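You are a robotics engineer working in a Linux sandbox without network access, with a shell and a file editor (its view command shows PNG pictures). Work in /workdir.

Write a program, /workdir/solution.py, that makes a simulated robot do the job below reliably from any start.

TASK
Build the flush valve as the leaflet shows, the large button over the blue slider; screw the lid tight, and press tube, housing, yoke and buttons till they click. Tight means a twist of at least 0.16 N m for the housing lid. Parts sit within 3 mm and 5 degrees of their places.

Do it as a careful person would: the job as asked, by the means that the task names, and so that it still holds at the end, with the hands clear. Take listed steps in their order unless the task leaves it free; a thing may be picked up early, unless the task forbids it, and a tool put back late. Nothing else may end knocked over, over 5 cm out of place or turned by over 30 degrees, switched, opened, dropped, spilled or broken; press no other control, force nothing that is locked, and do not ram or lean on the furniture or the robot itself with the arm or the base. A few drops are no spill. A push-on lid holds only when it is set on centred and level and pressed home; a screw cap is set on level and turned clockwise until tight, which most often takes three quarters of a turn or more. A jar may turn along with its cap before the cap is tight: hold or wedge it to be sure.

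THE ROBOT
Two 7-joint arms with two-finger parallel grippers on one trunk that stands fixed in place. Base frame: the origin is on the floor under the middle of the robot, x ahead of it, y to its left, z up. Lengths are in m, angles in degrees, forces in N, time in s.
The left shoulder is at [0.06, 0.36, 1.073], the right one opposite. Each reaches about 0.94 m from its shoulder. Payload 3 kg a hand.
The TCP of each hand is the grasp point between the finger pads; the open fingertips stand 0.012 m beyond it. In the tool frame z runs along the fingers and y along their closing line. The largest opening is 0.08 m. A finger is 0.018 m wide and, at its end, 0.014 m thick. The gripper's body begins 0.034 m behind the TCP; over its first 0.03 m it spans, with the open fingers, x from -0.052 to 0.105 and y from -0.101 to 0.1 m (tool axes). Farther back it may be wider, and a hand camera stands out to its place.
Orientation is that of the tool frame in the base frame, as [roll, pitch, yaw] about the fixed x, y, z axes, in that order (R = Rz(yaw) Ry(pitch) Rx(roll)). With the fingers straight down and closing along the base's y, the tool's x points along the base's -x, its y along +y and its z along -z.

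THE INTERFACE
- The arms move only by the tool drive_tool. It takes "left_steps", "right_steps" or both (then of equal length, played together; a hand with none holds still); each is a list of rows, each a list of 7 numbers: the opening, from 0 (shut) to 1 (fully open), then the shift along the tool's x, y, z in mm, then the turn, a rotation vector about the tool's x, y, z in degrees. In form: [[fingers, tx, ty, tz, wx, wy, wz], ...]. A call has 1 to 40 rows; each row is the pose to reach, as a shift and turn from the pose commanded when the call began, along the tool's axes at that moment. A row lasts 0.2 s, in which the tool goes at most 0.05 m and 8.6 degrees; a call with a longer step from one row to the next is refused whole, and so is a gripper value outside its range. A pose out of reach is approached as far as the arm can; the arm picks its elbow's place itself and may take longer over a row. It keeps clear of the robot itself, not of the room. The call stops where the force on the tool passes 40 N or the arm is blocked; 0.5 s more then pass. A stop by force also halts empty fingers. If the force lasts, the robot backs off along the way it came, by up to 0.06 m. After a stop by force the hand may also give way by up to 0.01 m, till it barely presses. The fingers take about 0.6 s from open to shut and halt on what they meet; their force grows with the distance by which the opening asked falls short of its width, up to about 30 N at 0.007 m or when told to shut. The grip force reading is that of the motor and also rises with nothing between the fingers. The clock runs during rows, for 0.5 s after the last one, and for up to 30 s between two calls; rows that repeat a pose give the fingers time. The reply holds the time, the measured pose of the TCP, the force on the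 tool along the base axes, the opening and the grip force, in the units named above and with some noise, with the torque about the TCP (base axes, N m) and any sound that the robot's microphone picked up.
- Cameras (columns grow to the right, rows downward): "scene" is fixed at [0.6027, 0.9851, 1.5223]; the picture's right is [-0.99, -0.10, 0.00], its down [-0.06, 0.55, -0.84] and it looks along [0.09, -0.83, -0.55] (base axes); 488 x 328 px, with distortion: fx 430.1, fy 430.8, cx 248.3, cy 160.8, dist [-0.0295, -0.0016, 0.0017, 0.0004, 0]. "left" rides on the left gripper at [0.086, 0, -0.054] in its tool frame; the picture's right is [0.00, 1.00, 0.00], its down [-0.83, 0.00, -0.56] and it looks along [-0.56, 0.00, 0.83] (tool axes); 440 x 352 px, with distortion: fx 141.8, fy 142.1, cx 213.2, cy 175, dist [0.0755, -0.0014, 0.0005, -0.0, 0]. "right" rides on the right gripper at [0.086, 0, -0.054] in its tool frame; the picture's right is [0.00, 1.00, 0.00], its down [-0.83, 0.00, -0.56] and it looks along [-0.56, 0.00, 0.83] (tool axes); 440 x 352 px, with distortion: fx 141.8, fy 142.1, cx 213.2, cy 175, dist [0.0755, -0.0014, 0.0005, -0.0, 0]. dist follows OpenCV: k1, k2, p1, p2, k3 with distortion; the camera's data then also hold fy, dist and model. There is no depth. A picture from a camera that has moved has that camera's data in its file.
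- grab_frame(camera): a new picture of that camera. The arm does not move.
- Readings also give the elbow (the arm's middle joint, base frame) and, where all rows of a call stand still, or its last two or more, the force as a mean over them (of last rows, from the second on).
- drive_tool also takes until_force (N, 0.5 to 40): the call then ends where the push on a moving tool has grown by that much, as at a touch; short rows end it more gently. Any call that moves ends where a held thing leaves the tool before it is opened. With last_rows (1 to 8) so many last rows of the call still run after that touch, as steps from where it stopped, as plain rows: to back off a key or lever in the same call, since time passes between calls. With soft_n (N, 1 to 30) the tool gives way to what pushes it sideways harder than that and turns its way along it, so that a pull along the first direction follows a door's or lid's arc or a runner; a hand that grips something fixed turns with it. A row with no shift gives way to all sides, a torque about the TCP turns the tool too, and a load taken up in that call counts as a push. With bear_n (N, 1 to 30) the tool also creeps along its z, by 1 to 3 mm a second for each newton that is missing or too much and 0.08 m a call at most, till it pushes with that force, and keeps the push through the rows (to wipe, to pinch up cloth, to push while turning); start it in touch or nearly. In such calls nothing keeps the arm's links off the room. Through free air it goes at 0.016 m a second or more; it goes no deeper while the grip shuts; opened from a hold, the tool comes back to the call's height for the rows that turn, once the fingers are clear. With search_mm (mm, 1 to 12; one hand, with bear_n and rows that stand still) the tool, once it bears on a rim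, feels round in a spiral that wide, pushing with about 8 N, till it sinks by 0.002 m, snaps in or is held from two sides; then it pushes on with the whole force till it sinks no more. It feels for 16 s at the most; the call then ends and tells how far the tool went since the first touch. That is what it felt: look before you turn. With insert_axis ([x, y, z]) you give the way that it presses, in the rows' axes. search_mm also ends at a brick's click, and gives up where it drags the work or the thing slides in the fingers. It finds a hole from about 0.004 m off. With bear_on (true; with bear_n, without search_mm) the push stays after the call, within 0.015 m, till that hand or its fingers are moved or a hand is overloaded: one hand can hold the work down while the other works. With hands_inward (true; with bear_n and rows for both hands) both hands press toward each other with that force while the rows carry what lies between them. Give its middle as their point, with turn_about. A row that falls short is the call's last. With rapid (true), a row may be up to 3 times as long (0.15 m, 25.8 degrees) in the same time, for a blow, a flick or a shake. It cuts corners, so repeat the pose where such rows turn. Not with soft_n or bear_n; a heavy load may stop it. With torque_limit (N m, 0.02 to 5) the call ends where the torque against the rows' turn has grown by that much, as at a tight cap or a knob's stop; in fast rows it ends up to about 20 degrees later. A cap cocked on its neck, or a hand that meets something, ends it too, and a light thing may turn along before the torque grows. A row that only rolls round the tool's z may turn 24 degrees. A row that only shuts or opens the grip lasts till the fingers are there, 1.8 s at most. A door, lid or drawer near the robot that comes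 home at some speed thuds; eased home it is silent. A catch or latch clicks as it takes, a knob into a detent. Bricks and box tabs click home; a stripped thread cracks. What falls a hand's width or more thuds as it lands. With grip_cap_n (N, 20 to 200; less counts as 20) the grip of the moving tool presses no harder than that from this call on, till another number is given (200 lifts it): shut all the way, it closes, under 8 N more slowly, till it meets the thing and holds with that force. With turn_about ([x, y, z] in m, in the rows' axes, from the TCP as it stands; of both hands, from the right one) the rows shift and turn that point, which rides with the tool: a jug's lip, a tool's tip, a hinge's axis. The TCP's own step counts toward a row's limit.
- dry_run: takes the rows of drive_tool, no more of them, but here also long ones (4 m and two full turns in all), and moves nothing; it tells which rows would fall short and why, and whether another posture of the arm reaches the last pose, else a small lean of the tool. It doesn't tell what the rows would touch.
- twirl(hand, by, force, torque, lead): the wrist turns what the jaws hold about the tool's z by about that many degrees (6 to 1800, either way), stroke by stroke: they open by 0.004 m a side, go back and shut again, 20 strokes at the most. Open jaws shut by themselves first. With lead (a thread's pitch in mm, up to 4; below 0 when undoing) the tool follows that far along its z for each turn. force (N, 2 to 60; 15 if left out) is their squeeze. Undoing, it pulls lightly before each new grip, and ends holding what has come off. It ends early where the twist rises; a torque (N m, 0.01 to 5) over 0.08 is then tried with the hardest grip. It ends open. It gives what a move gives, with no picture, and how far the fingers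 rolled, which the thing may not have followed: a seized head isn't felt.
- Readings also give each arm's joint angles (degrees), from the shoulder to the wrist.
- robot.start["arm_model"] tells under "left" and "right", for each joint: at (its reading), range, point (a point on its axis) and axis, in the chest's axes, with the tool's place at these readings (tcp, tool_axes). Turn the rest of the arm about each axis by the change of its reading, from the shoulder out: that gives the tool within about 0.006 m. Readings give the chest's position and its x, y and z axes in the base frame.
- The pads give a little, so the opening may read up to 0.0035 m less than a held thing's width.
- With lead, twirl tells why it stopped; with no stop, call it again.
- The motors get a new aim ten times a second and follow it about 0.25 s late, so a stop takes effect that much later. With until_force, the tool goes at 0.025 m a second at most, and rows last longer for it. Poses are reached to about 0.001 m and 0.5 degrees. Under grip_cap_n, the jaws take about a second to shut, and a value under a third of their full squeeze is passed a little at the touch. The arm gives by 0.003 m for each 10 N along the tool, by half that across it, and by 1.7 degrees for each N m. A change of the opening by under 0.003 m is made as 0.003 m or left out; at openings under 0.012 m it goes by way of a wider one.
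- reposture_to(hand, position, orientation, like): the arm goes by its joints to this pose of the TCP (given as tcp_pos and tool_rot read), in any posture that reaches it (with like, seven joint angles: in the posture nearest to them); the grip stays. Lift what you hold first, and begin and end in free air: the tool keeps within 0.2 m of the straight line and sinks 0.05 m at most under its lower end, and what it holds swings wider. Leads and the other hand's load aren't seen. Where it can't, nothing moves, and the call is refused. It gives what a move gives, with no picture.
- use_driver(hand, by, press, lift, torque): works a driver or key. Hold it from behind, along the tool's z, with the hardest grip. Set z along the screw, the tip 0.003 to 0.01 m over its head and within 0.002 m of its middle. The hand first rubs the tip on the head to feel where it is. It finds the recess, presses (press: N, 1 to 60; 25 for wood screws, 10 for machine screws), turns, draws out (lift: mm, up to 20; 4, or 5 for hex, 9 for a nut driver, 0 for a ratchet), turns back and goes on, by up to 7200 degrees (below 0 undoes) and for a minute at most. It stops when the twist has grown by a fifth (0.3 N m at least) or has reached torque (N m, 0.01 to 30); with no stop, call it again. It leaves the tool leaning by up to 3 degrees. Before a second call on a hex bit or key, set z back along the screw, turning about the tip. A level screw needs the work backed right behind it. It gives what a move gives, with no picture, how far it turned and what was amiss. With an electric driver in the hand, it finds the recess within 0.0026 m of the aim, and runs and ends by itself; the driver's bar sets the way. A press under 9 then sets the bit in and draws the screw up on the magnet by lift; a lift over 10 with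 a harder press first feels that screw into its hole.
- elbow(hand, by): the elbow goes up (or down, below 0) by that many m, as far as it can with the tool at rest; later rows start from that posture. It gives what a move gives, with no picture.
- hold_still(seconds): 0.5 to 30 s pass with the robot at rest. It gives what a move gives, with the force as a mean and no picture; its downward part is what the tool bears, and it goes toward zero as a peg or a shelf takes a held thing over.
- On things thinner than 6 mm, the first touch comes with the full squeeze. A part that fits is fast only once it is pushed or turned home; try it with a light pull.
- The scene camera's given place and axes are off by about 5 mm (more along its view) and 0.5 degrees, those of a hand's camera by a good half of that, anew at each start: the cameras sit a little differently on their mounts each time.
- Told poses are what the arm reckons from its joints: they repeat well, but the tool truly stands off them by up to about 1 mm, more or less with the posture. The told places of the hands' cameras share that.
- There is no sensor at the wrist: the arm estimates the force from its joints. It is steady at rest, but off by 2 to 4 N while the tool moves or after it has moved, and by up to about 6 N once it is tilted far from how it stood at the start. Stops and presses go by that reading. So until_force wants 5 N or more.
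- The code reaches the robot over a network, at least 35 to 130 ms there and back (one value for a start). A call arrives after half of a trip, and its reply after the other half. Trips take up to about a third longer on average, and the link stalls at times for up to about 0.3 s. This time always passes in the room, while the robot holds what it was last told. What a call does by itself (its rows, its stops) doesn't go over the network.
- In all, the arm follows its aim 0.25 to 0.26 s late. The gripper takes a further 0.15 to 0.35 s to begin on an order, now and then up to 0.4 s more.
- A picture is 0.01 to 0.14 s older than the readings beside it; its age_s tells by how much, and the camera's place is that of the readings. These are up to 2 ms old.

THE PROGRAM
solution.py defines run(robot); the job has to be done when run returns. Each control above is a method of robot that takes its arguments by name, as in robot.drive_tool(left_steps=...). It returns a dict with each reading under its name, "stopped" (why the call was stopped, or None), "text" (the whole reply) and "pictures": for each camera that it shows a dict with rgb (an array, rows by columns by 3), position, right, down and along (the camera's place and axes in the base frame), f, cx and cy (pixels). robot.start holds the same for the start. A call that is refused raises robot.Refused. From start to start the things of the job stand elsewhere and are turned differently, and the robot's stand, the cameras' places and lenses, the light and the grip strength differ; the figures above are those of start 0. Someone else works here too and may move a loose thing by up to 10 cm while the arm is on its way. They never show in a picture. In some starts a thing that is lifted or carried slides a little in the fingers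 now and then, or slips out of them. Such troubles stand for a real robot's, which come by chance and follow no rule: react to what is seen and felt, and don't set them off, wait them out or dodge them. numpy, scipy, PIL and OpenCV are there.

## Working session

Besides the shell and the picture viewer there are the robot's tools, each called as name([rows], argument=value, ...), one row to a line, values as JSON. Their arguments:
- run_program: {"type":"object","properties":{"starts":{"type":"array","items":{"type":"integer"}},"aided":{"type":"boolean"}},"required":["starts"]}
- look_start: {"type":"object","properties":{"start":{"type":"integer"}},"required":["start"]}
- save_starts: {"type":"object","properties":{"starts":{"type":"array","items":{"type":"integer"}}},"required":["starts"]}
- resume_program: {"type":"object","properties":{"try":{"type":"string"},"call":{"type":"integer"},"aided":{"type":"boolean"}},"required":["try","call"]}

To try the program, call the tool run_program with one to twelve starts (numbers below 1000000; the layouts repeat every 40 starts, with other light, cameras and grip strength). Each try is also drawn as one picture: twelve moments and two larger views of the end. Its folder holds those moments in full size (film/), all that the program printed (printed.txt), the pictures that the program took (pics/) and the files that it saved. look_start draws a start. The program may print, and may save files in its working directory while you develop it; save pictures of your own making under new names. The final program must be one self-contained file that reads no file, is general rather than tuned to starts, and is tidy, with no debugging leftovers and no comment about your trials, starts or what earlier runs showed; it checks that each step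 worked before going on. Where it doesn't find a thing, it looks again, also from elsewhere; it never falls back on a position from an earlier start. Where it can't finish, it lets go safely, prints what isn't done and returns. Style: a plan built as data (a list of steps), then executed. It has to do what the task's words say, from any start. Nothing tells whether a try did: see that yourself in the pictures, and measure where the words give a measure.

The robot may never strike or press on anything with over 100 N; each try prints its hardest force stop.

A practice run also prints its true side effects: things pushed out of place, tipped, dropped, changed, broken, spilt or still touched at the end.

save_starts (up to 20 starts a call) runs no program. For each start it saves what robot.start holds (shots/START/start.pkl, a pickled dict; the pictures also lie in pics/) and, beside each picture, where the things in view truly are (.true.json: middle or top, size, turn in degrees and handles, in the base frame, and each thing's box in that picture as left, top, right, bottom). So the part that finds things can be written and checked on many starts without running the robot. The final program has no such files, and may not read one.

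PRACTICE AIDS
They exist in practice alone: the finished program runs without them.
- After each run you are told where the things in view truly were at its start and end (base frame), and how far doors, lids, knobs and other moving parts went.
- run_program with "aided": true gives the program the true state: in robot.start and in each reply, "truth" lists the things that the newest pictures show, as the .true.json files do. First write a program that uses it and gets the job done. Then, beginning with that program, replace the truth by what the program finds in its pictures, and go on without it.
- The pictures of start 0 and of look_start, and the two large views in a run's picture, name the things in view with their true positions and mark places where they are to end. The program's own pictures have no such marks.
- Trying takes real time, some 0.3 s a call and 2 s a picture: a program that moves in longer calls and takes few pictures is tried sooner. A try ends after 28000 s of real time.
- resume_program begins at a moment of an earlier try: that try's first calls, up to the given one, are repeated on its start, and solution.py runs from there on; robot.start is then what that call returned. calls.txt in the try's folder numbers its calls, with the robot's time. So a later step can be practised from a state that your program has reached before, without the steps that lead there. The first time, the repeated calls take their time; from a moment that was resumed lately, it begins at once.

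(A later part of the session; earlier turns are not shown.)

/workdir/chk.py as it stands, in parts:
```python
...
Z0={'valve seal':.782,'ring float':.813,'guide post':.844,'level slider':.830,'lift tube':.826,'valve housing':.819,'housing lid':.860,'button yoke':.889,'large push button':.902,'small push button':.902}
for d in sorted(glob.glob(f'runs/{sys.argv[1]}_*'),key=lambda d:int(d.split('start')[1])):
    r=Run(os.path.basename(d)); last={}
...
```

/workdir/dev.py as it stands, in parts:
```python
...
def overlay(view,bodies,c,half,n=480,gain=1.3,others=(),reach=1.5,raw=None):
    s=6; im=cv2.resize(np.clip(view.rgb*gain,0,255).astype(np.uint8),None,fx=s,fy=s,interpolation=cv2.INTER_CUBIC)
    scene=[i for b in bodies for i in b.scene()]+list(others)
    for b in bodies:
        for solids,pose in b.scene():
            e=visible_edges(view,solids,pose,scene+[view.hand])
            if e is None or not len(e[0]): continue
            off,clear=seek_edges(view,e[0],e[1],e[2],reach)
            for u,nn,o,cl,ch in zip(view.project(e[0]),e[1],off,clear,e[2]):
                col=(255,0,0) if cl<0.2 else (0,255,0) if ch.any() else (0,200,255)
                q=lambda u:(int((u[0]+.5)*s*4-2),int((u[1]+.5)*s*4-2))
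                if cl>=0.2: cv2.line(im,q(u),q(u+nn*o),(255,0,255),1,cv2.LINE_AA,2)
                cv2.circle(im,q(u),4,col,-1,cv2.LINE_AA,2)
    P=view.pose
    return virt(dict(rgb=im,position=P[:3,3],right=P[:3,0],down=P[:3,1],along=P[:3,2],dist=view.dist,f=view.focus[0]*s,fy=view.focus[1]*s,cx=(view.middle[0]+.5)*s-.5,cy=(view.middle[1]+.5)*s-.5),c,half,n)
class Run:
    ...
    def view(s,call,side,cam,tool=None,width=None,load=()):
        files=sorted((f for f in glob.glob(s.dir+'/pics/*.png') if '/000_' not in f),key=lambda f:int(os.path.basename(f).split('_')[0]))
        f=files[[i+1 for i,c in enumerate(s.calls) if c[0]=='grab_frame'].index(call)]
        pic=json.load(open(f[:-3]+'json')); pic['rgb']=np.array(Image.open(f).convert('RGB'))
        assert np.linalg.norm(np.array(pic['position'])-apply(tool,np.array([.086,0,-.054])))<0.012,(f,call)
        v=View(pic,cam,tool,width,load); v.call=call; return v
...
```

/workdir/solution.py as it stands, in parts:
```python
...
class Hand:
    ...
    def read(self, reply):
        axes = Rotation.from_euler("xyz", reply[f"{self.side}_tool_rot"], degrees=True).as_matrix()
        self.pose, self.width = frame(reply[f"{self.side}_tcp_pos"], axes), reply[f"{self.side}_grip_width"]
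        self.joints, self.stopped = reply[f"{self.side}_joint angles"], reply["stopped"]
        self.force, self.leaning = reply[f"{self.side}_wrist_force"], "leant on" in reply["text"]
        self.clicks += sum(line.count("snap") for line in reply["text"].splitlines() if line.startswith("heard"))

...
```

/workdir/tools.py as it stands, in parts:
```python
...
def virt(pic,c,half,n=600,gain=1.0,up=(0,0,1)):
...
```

run_program(starts=[120,121,122,123,124,125,126,127,128,129,130,131])

```text
start 120: the program ran to its end; ended at 808 s after 415 calls; force stops 2, the hardest at 42 N; side effects: none; picture: runs/038_start120/film.png
truly, at the start (base frame, m): valve seat middle [0.743, -0.057, 0.761], turned -54.0 degrees; valve seal middle [0.625, -0.061, 0.748], turned -127.0 degrees; ring float middle [0.646, 0.159, 0.757], turned -105.0 degrees; guide post middle [0.794, -0.277, 0.788], turned -108.0 degrees; level slider middle [0.595, -0.227, 0.752], turned -127.0 degrees; guide post middle [0.778, -0.329, 0.788], turned -108.0 degrees; level slider middle [0.653, -0.292, 0.752], turned -91.0 degrees; lift tube middle [0.813, -0.218, 0.804], turned -108.0 degrees; valve housing middle [0.742, 0.144, 0.785], turned -115.0 degrees; housing lid middle [0.792, 0.253, 0.748], turned -102.0 degrees; button yoke middle [0.653, -0.469, 0.752], turned -60.0 degrees; large push button middle [0.628, -0.151, 0.749], turned -97.0 degrees; small push button middle [0.707, -0.204, 0.749], turned -74.0 degrees; post stand middle [0.795, -0.274, 0.754], turned -108.0 degrees
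truly, at the end (base frame, m): valve seat middle [0.751, -0.052, 0.761], turned -123.0 degrees; level slider middle [0.773, -0.019, 0.83], turned -123.0 degrees; guide post middle [0.728, -0.087, 0.844], turned -124.0 degrees; level slider middle [0.728, -0.087, 0.83], turned -123.0 degrees; valve housing middle [0.751, -0.052, 0.819], turned -124.0 degrees; housing lid middle [0.751, -0.052, 0.86], turned 164.0 degrees; button yoke middle [0.751, -0.052, 0.889], turned -123.0 degrees; large push button middle [0.757, -0.042, 0.902], turned 57.0 degrees; small push button middle [0.741, -0.068, 0.902], turned -123.0 degrees; worn cartridge middle [0.815, 0.92, 0.777], turned -110.0 degrees; post stand middle [0.796, -0.274, 0.754], turned -107.0 degrees

start 121: the program ran to its end; ended at 797 s after 417 calls; force stops 0; side effects: none; picture: runs/038_start121/film.png
truly, at the start (base frame, m): valve seat middle [0.738, -0.079, 0.761], turned -62.0 degrees; valve seal middle [0.563, 0.0, 0.748], turned -96.0 degrees; ring float middle [0.66, 0.199, 0.757], turned -116.0 degrees; guide post middle [0.861, -0.338, 0.788], turned -77.0 degrees; level slider middle [0.627, -0.188, 0.752], turned -86.0 degrees; guide post middle [0.873, -0.391, 0.788], turned -77.0 degrees; level slider middle [0.628, -0.325, 0.752], turned -100.0 degrees; lift tube middle [0.847, -0.278, 0.804], turned -77.0 degrees; valve housing middle [0.725, 0.058, 0.785], turned -81.0 degrees; housing lid middle [0.773, 0.263, 0.748], turned -123.0 degrees; button yoke middle [0.743, -0.435, 0.752], turned -74.0 degrees; large push button middle [0.687, -0.217, 0.749], turned -80.0 degrees; small push button middle [0.805, -0.197, 0.749], turned -101.0 degrees
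truly, at the end (base frame, m): valve seat middle [0.749, -0.073, 0.761], turned -136.0 degrees; guide post middle [0.719, -0.101, 0.844], turned -46.0 degrees; level slider middle [0.719, -0.101, 0.83], turned -136.0 degrees; valve housing middle [0.749, -0.073, 0.819], turned -136.0 degrees; housing lid middle [0.749, -0.073, 0.86], turned 132.0 degrees; button yoke middle [0.749, -0.073, 0.889], turned -136.0 degrees; large push button middle [0.758, -0.064, 0.902], turned -136.0 degrees; small push button middle [0.736, -0.085, 0.902], turned -136.0 degrees; post stand middle [0.86, -0.334, 0.754], turned -77.0 degrees; worn cartridge middle [0.815, 0.92, 0.777], turned -110.0 degrees

start 122: the program ran to its end; ended at 917 s after 484 calls; force stops 0; side effects: none; picture: runs/038_start122/film.png
truly, at the start (base frame, m): valve seat middle [0.687, -0.066, 0.761], turned -89.0 degrees; valve seal middle [0.606, 0.05, 0.748], turned -57.0 degrees; ring float middle [0.69, 0.191, 0.757], turned -74.0 degrees; guide post middle [0.788, -0.308, 0.788], turned -102.0 degrees; level slider middle [0.694, -0.166, 0.752], turned -70.0 degrees; guide post middle [0.776, -0.36, 0.788], turned -102.0 degrees; level slider middle [0.609, -0.202, 0.752], turned -71.0 degrees; lift tube middle [0.801, -0.247, 0.804], turned -102.0 degrees; valve housing middle [0.688, 0.056, 0.785], turned -89.0 degrees; housing lid middle [0.808, 0.183, 0.748], turned -110.0 degrees; button yoke middle [0.598, -0.432, 0.752], turned -87.0 degrees; large push button middle [0.772, -0.112, 0.749], turned -67.0 degrees; small push button middle [0.644, -0.325, 0.749], turned -87.0 degrees
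truly, at the end (base frame, m): valve seat middle [0.692, -0.062, 0.761], turned -159.0 degrees; level slider middle [0.731, -0.048, 0.83], turned -160.0 degrees; guide post middle [0.654, -0.076, 0.844], turned -70.0 degrees; level slider middle [0.654, -0.076, 0.83], turned -161.0 degrees; valve housing middle [0.692, -0.062, 0.819], turned -160.0 degrees; housing lid middle [0.692, -0.062, 0.86], turned 166.0 degrees; button yoke middle [0.692, -0.062, 0.889], turned -160.0 degrees; large push button middle [0.704, -0.057, 0.902], turned 19.0 degrees; small push button middle [0.675, -0.068, 0.902], turned -161.0 degrees; post stand middle [0.789, -0.304, 0.754], turned -102.0 degrees; worn cartridge middle [0.815, 0.92, 0.777], turned -110.0 degrees
make room: the blue slider is not where it was

start 123: the program ran to its end; ended at 1098 s after 538 calls; force stops 0; side effects: none; picture: runs/038_start123/film.png
truly, at the start (base frame, m): valve seat middle [0.71, -0.077, 0.761], turned -68.0 degrees; valve seal middle [0.589, -0.027, 0.748], turned -61.0 degrees; ring float middle [0.623, 0.17, 0.757], turned -81.0 degrees; guide post middle [0.798, -0.247, 0.788], turned -78.0 degrees; level slider middle [0.657, -0.203, 0.752], turned -104.0 degrees; guide post middle [0.809, -0.3, 0.788], turned -78.0 degrees; level slider middle [0.661, -0.253, 0.752], turned -72.0 degrees; lift tube middle [0.785, -0.186, 0.804], turned -78.0 degrees; valve housing middle [0.789, 0.064, 0.785], turned -96.0 degrees; housing lid middle [0.814, 0.214, 0.748], turned -74.0 degrees; button yoke middle [0.74, -0.403, 0.752], turned -122.0 degrees; large push button middle [0.714, -0.195, 0.749], turned -90.0 degrees; small push button middle [0.662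, -0.298, 0.749], turned -99.0 degrees; post stand middle [0.797, -0.243, 0.754], turned -78.0 degrees
truly, at the end (base frame, m): valve seat middle [0.721, -0.067, 0.761], turned -137.0 degrees; guide post middle [0.752, -0.039, 0.844], turned -138.0 degrees; level slider middle [0.752, -0.039, 0.83], turned -138.0 degrees; guide post middle [0.691, -0.094, 0.844], turned -47.0 degrees; level slider middle [0.691, -0.094, 0.83], turned -137.0 degrees; lift tube middle [0.721, -0.067, 0.826], turned -137.0 degrees; valve housing middle [0.721, -0.067, 0.819], turned -138.0 degrees; housing lid middle [0.721, -0.067, 0.86], turned -166.0 degrees; button yoke middle [0.721, -0.067, 0.889], turned -137.0 degrees; large push button middle [0.731, -0.058, 0.902], turned -137.0 degrees; small push button middle [0.708, -0.079, 0.902], turned -137.0 degrees
install housing: the housing has slipped out of the fingers
install lid: the lid is not where it was
install yoke: the yoke has slipped out of the fingers

start 124: the program ran to its end; ended at 854 s after 440 calls; force stops 0; side effects: none; picture: runs/038_start124/film.png
truly, at the start (base frame, m): valve seat middle [0.735, -0.095, 0.761], turned -82.0 degrees; valve seal middle [0.593, 0.037, 0.748], turned -58.0 degrees; ring float middle [0.637, 0.129, 0.757], turned -96.0 degrees; guide post middle [0.813, -0.271, 0.788], turned -90.0 degrees; level slider middle [0.594, -0.147, 0.752], turned -88.0 degrees; guide post middle [0.813, -0.325, 0.788], turned -90.0 degrees; level slider middle [0.66, -0.346, 0.752], turned -93.0 degrees; lift tube middle [0.812, -0.209, 0.804], turned -90.0 degrees; valve housing middle [0.726, 0.096, 0.785], turned -99.0 degrees; housing lid middle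 [0.672, 0.267, 0.748], turned -94.0 degrees; button yoke middle [0.711, -0.419, 0.752], turned -88.0 degrees; large push button middle [0.67, -0.25, 0.749], turned -65.0 degrees; small push button middle [0.579, -0.257, 0.749], turned -118.0 degrees; post stand middle [0.813, -0.267, 0.754], turned -90.0 degrees
truly, at the end (base frame, m): valve seat middle [0.744, -0.087, 0.761], turned -149.0 degrees; level slider middle [0.779, -0.066, 0.83], turned -149.0 degrees; guide post middle [0.709, -0.108, 0.844], turned -60.0 degrees; level slider middle [0.709, -0.108, 0.83], turned -149.0 degrees; valve housing middle [0.744, -0.087, 0.819], turned -149.0 degrees; housing lid middle [0.744, -0.087, 0.86], turned 162.0 degrees; button yoke middle [0.744, -0.087, 0.889], turned -150.0 degrees; large push button middle [0.754, -0.081, 0.902], turned 30.0 degrees; small push button middle [0.728, -0.096, 0.902], turned -150.0 degrees; worn cartridge middle [0.815, 0.92, 0.777], turned -110.0 degrees

start 125: the program ran to its end; ended at 852 s after 448 calls; force stops 0; side effects: none; picture: runs/038_start125/film.png
truly, at the start (base frame, m): valve seat middle [0.724, -0.065, 0.761], turned -110.0 degrees; valve seal middle [0.584, -0.025, 0.748], turned -77.0 degrees; ring float middle [0.586, 0.072, 0.757], turned -126.0 degrees; guide post middle [0.86, -0.331, 0.788], turned -120.0 degrees; level slider middle [0.647, -0.243, 0.752], turned -118.0 degrees; guide post middle [0.833, -0.378, 0.788], turned -120.0 degrees; level slider middle [0.557, -0.225, 0.752], turned -100.0 degrees; lift tube middle [0.892, -0.278, 0.804], turned -120.0 degrees; valve housing middle [0.7, 0.146, 0.785], turned -72.0 degrees; housing lid middle [0.691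, 0.284, 0.748], turned -111.0 degrees; button yoke middle [0.706, -0.463, 0.752], turned -67.0 degrees; large push button middle [0.728, -0.246, 0.749], turned -69.0 degrees; small push button middle [0.663, -0.323, 0.749], turned -65.0 degrees
truly, at the end (base frame, m): valve seat middle [0.736, -0.058, 0.761], turned 178.0 degrees; level slider middle [0.776, -0.06, 0.83], turned 177.0 degrees; level slider middle [0.695, -0.056, 0.83], turned 177.0 degrees; valve housing middle [0.736, -0.058, 0.819], turned 178.0 degrees; housing lid middle [0.736, -0.058, 0.86], turned 141.0 degrees; button yoke middle [0.736, -0.058, 0.889], turned 177.0 degrees; large push button middle [0.748, -0.059, 0.902], turned 178.0 degrees; small push button middle [0.718, -0.057, 0.902], turned 177.0 degrees; post stand middle [0.862, -0.328, 0.754], turned -120.0 degrees
install lid: the lid is not where it was

start 126: the program ran to its end; ended at 867 s after 465 calls; force stops 0; side effects: none; picture: runs/038_start126/film.png
truly, at the start (base frame, m): valve seat middle [0.66, -0.067, 0.761], turned -119.0 degrees; valve seal middle [0.627, 0.069, 0.748], turned -91.0 degrees; ring float middle [0.594, 0.138, 0.757], turned -78.0 degrees; guide post middle [0.821, -0.306, 0.788], turned -67.0 degrees; level slider middle [0.557, -0.162, 0.752], turned -110.0 degrees; guide post middle [0.842, -0.356, 0.788], turned -67.0 degrees; level slider middle [0.696, -0.181, 0.752], turned -101.0 degrees; lift tube middle [0.796, -0.249, 0.804], turned -67.0 degrees; valve housing middle [0.704, 0.101, 0.785], turned -91.0 degrees; housing lid middle [0.603, 0.226, 0.748], turned -124.0 degrees; button yoke middle [0.614, -0.438, 0.752], turned -95.0 degrees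; large push button middle [0.68, -0.23, 0.749], turned -93.0 degrees; small push button middle [0.673, -0.29, 0.749], turned -126.0 degrees
truly, at the end (base frame, m): valve seat middle [0.669, -0.062, 0.761], turned 169.0 degrees; valve seal middle [0.669, -0.061, 0.782], turned 151.0 degrees; ring float middle [0.669, -0.062, 0.813], turned -166.0 degrees; guide post middle [0.709, -0.071, 0.844], turned -13.0 degrees; level slider middle [0.708, -0.071, 0.83], turned 168.0 degrees; guide post middle [0.629, -0.053, 0.844], turned -13.0 degrees; level slider middle [0.629, -0.053, 0.83], turned 168.0 degrees; lift tube middle [0.669, -0.061, 0.826], turned -118.0 degrees; valve housing middle [0.669, -0.062, 0.819], turned 168.0 degrees; housing lid middle [0.669, -0.062, 0.86], turned 148.0 degrees; button yoke middle [0.669, -0.062, 0.889], turned 167.0 degrees; large push button middle [0.681, -0.065, 0.902], turned -13.0 degrees; small push button middle [0.651, -0.058, 0.902], turned 167.0 degrees; post stand middle [0.819, -0.303, 0.754], turned -67.0 degrees; worn cartridge middle [0.815, 0.92, 0.777], turned -110.0 degrees
install small button: the small button has slipped out of the fingers
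install small button: the small button has slipped out of the fingers

start 127: the program ran to its end; ended at 874 s after 452 calls; force stops 0; side effects: none; picture: runs/038_start127/film.png
truly, at the start (base frame, m): valve seat middle [0.694, -0.089, 0.761], turned -105.0 degrees; valve seal middle [0.708, 0.065, 0.748], turned -125.0 degrees; ring float middle [0.684, 0.178, 0.757], turned -74.0 degrees; guide post middle [0.797, -0.303, 0.788], turned -78.0 degrees; level slider middle [0.557, -0.185, 0.752], turned -136.0 degrees; guide post middle [0.808, -0.356, 0.788], turned -78.0 degrees; level slider middle [0.553, -0.268, 0.752], turned -84.0 degrees; lift tube middle [0.784, -0.242, 0.804], turned -78.0 degrees; valve housing middle [0.804, 0.06, 0.785], turned -66.0 degrees; housing lid middle [0.777, 0.196, 0.748], turned -94.0 degrees; button yoke middle [0.584, -0.388, 0.752], turned -112.0 degrees; large push button middle [0.579, -0.113, 0.749], turned -45.0 degrees; small push button middle [0.61, -0.266, 0.749], turned -88.0 degrees; post stand middle [0.796, -0.299, 0.754], turned -78.0 degrees
truly, at the end (base frame, m): valve seat middle [0.701, -0.083, 0.761], turned -177.0 degrees; guide post middle [0.742, -0.081, 0.844], turned 3.0 degrees; level slider middle [0.742, -0.081, 0.83], turned -177.0 degrees; guide post middle [0.66, -0.086, 0.844], turned -86.0 degrees; level slider middle [0.66, -0.086, 0.83], turned -176.0 degrees; lift tube middle [0.701, -0.084, 0.826], turned -133.0 degrees; valve housing middle [0.701, -0.083, 0.819], turned -177.0 degrees; housing lid middle [0.701, -0.083, 0.86], turned 164.0 degrees; button yoke middle [0.701, -0.083, 0.889], turned -176.0 degrees; large push button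 middle [0.713, -0.083, 0.902], turned 4.0 degrees; small push button middle [0.683, -0.085, 0.902], turned -176.0 degrees; post stand middle [0.796, -0.299, 0.754], turned -78.0 degrees

start 128: the program ran to its end; ended at 803 s after 427 calls; force stops 0; side effects: none; picture: runs/038_start128/film.png
truly, at the start (base frame, m): valve seat middle [0.678, -0.082, 0.761], turned -76.0 degrees; valve seal middle [0.569, 0.009, 0.748], turned -109.0 degrees; ring float middle [0.619, 0.179, 0.757], turned -88.0 degrees; guide post middle [0.823, -0.363, 0.788], turned -68.0 degrees; level slider middle [0.722, -0.177, 0.752], turned -97.0 degrees; guide post middle [0.844, -0.413, 0.788], turned -68.0 degrees; level slider middle [0.648, -0.311, 0.752], turned -80.0 degrees; lift tube middle [0.8, -0.306, 0.804], turned -68.0 degrees; valve housing middle [0.706, 0.053, 0.785], turned -65.0 degrees; housing lid middle [0.818, 0.215, 0.748], turned -80.0 degrees; button yoke middle [0.688, -0.459, 0.752], turned -77.0 degrees; large push button middle [0.692, -0.256, 0.749], turned -69.0 degrees; small push button middle [0.594, -0.174, 0.749], turned -87.0 degrees; post stand middle [0.822, -0.36, 0.754], turned -68.0 degrees
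truly, at the end (base frame, m): valve seat middle [0.687, -0.077, 0.761], turned -147.0 degrees; level slider middle [0.721, -0.055, 0.83], turned -147.0 degrees; guide post middle [0.653, -0.099, 0.844], turned -57.0 degrees; level slider middle [0.653, -0.099, 0.83], turned -147.0 degrees; valve housing middle [0.687, -0.077, 0.819], turned -147.0 degrees; housing lid middle [0.687, -0.077, 0.86], turned 179.0 degrees; button yoke middle [0.687, -0.077, 0.889], turned -147.0 degrees; large push button middle [0.698, -0.071, 0.902], turned 33.0 degrees; small push button middle [0.672, -0.087, 0.902], turned 33.0 degrees; post stand middle [0.822, -0.36, 0.754], turned -68.0 degrees

start 129: the program ran to its end; ended at 831 s after 448 calls; force stops 1, the hardest at 40 N; side effects: none; picture: runs/038_start129/film.png
truly, at the start (base frame, m): valve seat middle [0.657, -0.09, 0.761], turned -104.0 degrees; valve seal middle [0.64, 0.063, 0.748], turned -86.0 degrees; ring float middle [0.707, 0.174, 0.757], turned -122.0 degrees; guide post middle [0.809, -0.31, 0.788], turned -64.0 degrees; level slider middle [0.571, -0.166, 0.752], turned -129.0 degrees; guide post middle [0.833, -0.359, 0.788], turned -64.0 degrees; level slider middle [0.607, -0.232, 0.752], turned -98.0 degrees; lift tube middle [0.782, -0.254, 0.804], turned -64.0 degrees; valve housing middle [0.821, 0.03, 0.785], turned -74.0 degrees; housing lid middle [0.603, 0.229, 0.748], turned -82.0 degrees; button yoke middle [0.604, -0.448, 0.752], turned -64.0 degrees; large push button middle [0.683, -0.214, 0.749], turned -57.0 degrees; small push button middle [0.623, -0.341, 0.749], turned -96.0 degrees; post stand middle [0.808, -0.306, 0.754], turned -64.0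 degrees
truly, at the end (base frame, m): valve seat middle [0.681, 0.004, 0.761], turned 51.0 degrees; valve seal middle [0.681, 0.004, 0.782], turned 70.0 degrees; ring float middle [0.681, 0.003, 0.813], turned 33.0 degrees; level slider middle [0.657, -0.028, 0.83], turned -127.0 degrees; guide post middle [0.706, 0.036, 0.844], turned -38.0 degrees; level slider middle [0.706, 0.036, 0.83], turned -128.0 degrees; valve housing middle [0.681, 0.004, 0.819], turned 52.0 degrees; housing lid middle [0.681, 0.004, 0.86], turned 59.0 degrees; button yoke middle [0.681, 0.004, 0.889], turned 53.0 degrees; large push button middle [0.674, -0.006, 0.902], turned 52.0 degrees; small push button middle [0.692, 0.018, 0.902], turned 53.0 degrees; post stand middle [0.808, -0.306, 0.754], turned -64.0 degrees
inspect: the seat is not where it was

start 130: the program ran to its end; ended at 867 s after 454 calls; force stops 0; side effects: none; picture: runs/038_start130/film.png
truly, at the start (base frame, m): valve seat middle [0.684, -0.06, 0.761], turned -127.0 degrees; valve seal middle [0.588, 0.047, 0.748], turned -81.0 degrees; ring float middle [0.612, 0.154, 0.757], turned -95.0 degrees; guide post middle [0.785, -0.347, 0.788], turned -84.0 degrees; level slider middle [0.643, -0.2, 0.752], turned -139.0 degrees; guide post middle [0.79, -0.401, 0.788], turned -84.0 degrees; level slider middle [0.56, -0.317, 0.752], turned -75.0 degrees; lift tube middle [0.779, -0.286, 0.804], turned -84.0 degrees; valve housing middle [0.769, 0.103, 0.785], turned -69.0 degrees; housing lid middle [0.799, 0.241, 0.748], turned -68.0 degrees; button yoke middle [0.7, -0.416, 0.752], turned -74.0 degrees; large push button middle [0.791, -0.181, 0.749], turned -58.0 degrees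; small push button middle [0.608, -0.28, 0.749], turned -122.0 degrees
truly, at the end (base frame, m): valve seat middle [0.693, -0.055, 0.761], turned 162.0 degrees; level slider middle [0.732, -0.067, 0.83], turned 162.0 degrees; level slider middle [0.654, -0.042, 0.83], turned 162.0 degrees; valve housing middle [0.693, -0.055, 0.819], turned 162.0 degrees; housing lid middle [0.693, -0.055, 0.86], turned -160.0 degrees; button yoke middle [0.693, -0.055, 0.889], turned 162.0 degrees; large push button middle [0.705, -0.059, 0.902], turned 162.0 degrees; small push button middle [0.676, -0.049, 0.902], turned -18.0 degrees; post stand middle [0.785, -0.343, 0.754], turned -84.0 degrees
install small button: the small button is not where it was

start 131: the program ran to its end; ended at 932 s after 463 calls; force stops 0; side effects: none; picture: runs/038_start131/film.png
truly, at the start (base frame, m): valve seat middle [0.703, -0.042, 0.761], turned -90.0 degrees; valve seal middle [0.603, 0.058, 0.748], turned -126.0 degrees; ring float middle [0.68, 0.184, 0.757], turned -125.0 degrees; guide post middle [0.793, -0.238, 0.788], turned -93.0 degrees; level slider middle [0.611, -0.136, 0.752], turned -117.0 degrees; guide post middle [0.79, -0.292, 0.788], turned -93.0 degrees; level slider middle [0.574, -0.303, 0.752], turned -79.0 degrees; lift tube middle [0.796, -0.176, 0.804], turned -93.0 degrees; valve housing middle [0.836, 0.093, 0.785], turned -109.0 degrees; housing lid middle [0.717, 0.283, 0.748], turned -123.0 degrees; button yoke middle [0.649, -0.424, 0.752], turned -81.0 degrees; large push button middle [0.682, -0.199, 0.749], turned -60.0 degrees; small push button middle [0.635, -0.326, 0.749], turned -99.0 degrees; post stand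 middle [0.793, -0.234, 0.754], turned -93.0 degrees
truly, at the end (base frame, m): valve seat middle [0.712, -0.03, 0.761], turned -162.0 degrees; level slider middle [0.752, -0.018, 0.83], turned -164.0 degrees; guide post middle [0.673, -0.041, 0.844], turned -74.0 degrees; level slider middle [0.673, -0.042, 0.83], turned -164.0 degrees; valve housing middle [0.712, -0.03, 0.819], turned 16.0 degrees; housing lid middle [0.712, -0.03, 0.86], turned 133.0 degrees; button yoke middle [0.712, -0.03, 0.889], turned -164.0 degrees; large push button middle [0.724, -0.026, 0.902], turned -163.0 degrees; small push button middle [0.695, -0.035, 0.902], turned -164.0 degrees
install housing: the housing is not where it was
```

```bash
cd /workdir; ls runs/038_start120 runs/038_start120/film; tail -5 runs/038_start120/calls.txt; cat > t20.py <<'EOF'
from dev import *
import sys
ims=[]
for d in sorted(glob.glob(f'runs/{sys.argv[1]}_*')):
    files=sorted((f for f in glob.glob(d+'/pics/*.png') if '/000_' not in f),key=lambda f:int(os.path.basename(f).split('_')[0]))
    f=files[-2]; pic=json.load(open(f[:-3]+'json')); pic['rgb']=np.array(Image.open(f).convert('RGB'))
    P=np.array(pic['position']); al=np.array(pic['along']); h=al.copy(); h[2]=0; h/=np.linalg.norm(h)
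    c=P+h*0.086; c[2]=0.865
    im=np.array(virt(pic,c,0.075,320)).copy()
    im=np.clip(im*(130/im.mean()),0,255).astype(np.uint8)
    cv2.putText(im,d.split('start')[1],(5,20),0,0.7,(255,0,0),2); ims.append(im)
while len(ims)%4: ims.append(ims[0]*0)
Image.fromarray(np.vstack([np.hstack(ims[i:i+4]) for i in range(0,len(ims),4)])).save('tmp/ends.png')
EOF
python3 t20.py 038
```

```text
runs/038_start120:
calls.txt
film
film.png
pics
printed.txt
solution.py

runs/038_start120/film:
00_0s.png
01_27s.png
02_84s.png
03_109s.png
04_136s.png
05_190s.png
06_241s.png
07_338s.png
08_416s.png
09_533s.png
10_734s.png
11_808s.png
411 798.8 s drive_tool
412 798.8 s grab_frame
413 801.0 s drive_tool
414 801.1 s grab_frame
415 807.7 s drive_tool
```

View /workdir/tmp/ends.png

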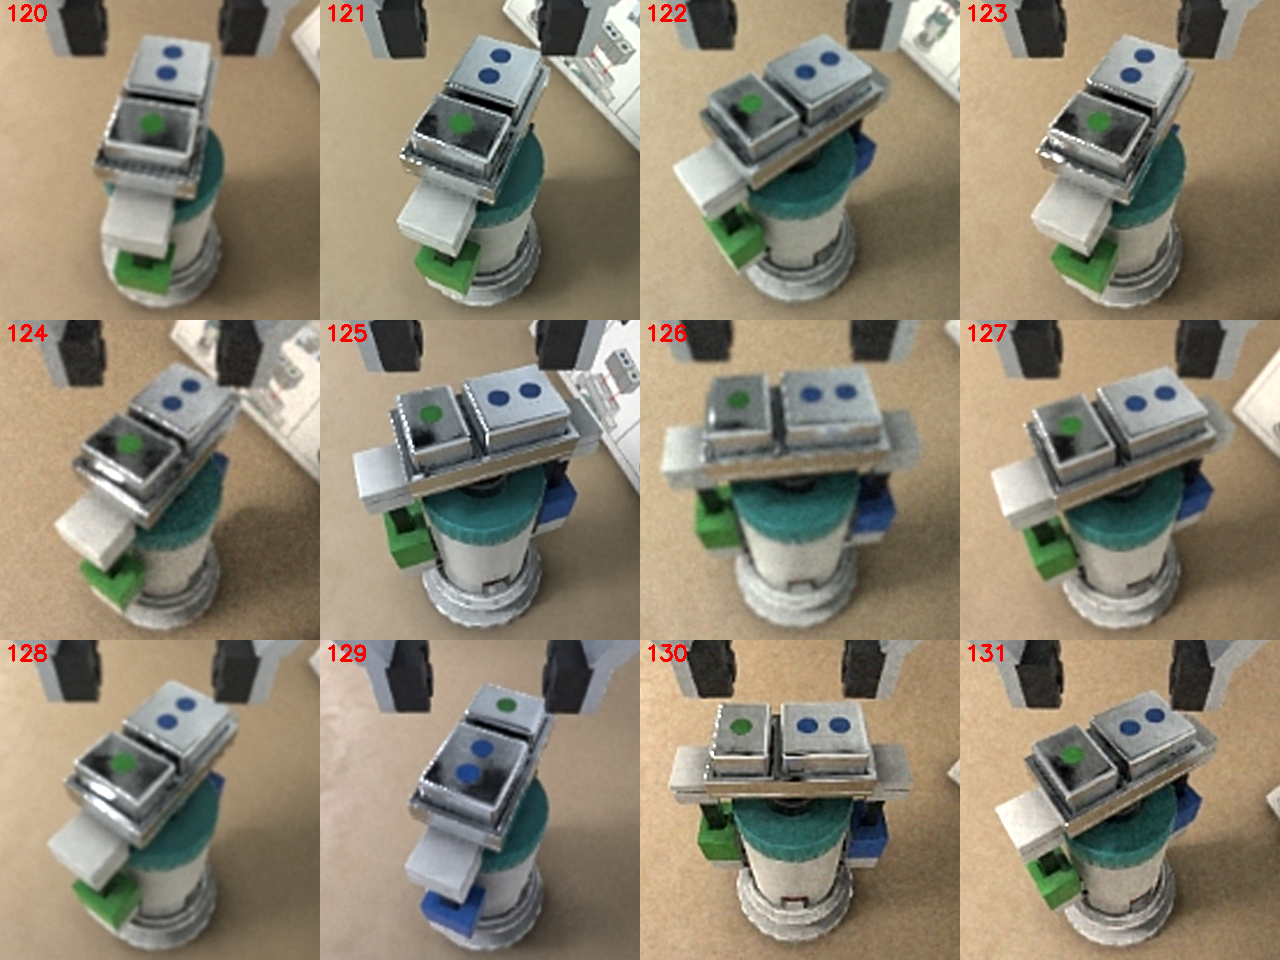

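```bash
cd /workdir && python3 - <<'EOF'
import ast,re,collections
src=open('solution.py').read(); t=ast.parse(src)
words=collections.Counter(re.findall(r'[A-Za-z_]\w*',src))
names=set()
for n in ast.walk(t):
    if isinstance(n,(ast.FunctionDef,ast.ClassDef)): names.add(n.name)
    elif isinstance(n,ast.Name) and isinstance(n.ctx,ast.Store): names.add(n.id)
    elif isinstance(n,ast.Attribute) and isinstance(n.ctx,ast.Store): names.add(n.attr)
    elif isinstance(n,ast.alias): names.add(n.asname or n.name)
print([n for n in names if words[n]<2])
for f in ast.walk(t):
    if isinstance(f,ast.FunctionDef):
        st={n.id for n in ast.walk(f) if isinstance(n,ast.Name) and isinstance(n.ctx,ast.Store)}|{a.arg for a in f.args.args}
        ld={n.id for n in ast.walk(f) if isinstance(n,ast.Name) and isinstance(n.ctx,ast.Load)}
        u=st-ld-{'_','self'}
        if u: print(f.name,u)
EOF
grep -n "#" solution.py | grep -v '"post #\|----' | cut -c1-170
```

```text
['__post_init__']
edge_equations {'count'}
19:TABLE, FRONT = 0.74, 0.52     # the table's height, and the x of its front edge
192:    return name.split(" #")[0]
246:# Colours are taken relative to the table's, which takes out the light and the camera's colour cast.
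451:    # The shading of a part that lies on its side is not known, so there the tint has to tell.
454:    # Chrome may glare, which leaves a button's dots darker than its top but hardly more coloured.
761:    height: float           # of the TCP over the part's foot
762:    every: int = 90         # the jaws fit after each such turn about the part's axis
763:    alike: int = 180        # the part is the same after such a turn
764:    lies: tuple = ()        # how else it can lie on the table: tipped that far, after such a turn about its axis
765:    rights: float = 0       # set down with this tilt, it settles upright
766:    soft: bool = False      # it is squeezed only a little
773:    on: str                 # the part that it is placed by
774:    place: tuple            # x and z of its foot from the foot of that one
775:    mouth: float            # this far over its place it enters
776:    press: float = 0        # the force (N) that makes it click
777:    tips: float = 0         # the opening at which the fingertips fit on its top
778:    drop: float = 0         # this far over its place it is let go, to slide home on its guide
813:# Points in the plane midway between the fingers: those that the fingers sweep, and among them those on the pads.
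1048:# What stands on the table, large things first, with the turns to try; 0 is square to the robot.
1057:# Where to try a part that lands on the rim of its place.
1059:SEEN, FOUND = 0.35, 0.45                        # the share of a part's edges that has to show: where it was, and anew
1060:PITCH, LID_HOME = 3 * MM, TABLE + 112.5 * MM    # the lid's thread, and the height of its foot at the thread's end
1061:PUSH = 30                                       # N that hold the valve on the table while the lid is turned
1062:BERTH, WIDE_BERTH = 0.06, 0.2                   # room round the valve's axis: as a rule, and to get at a part beside it
```

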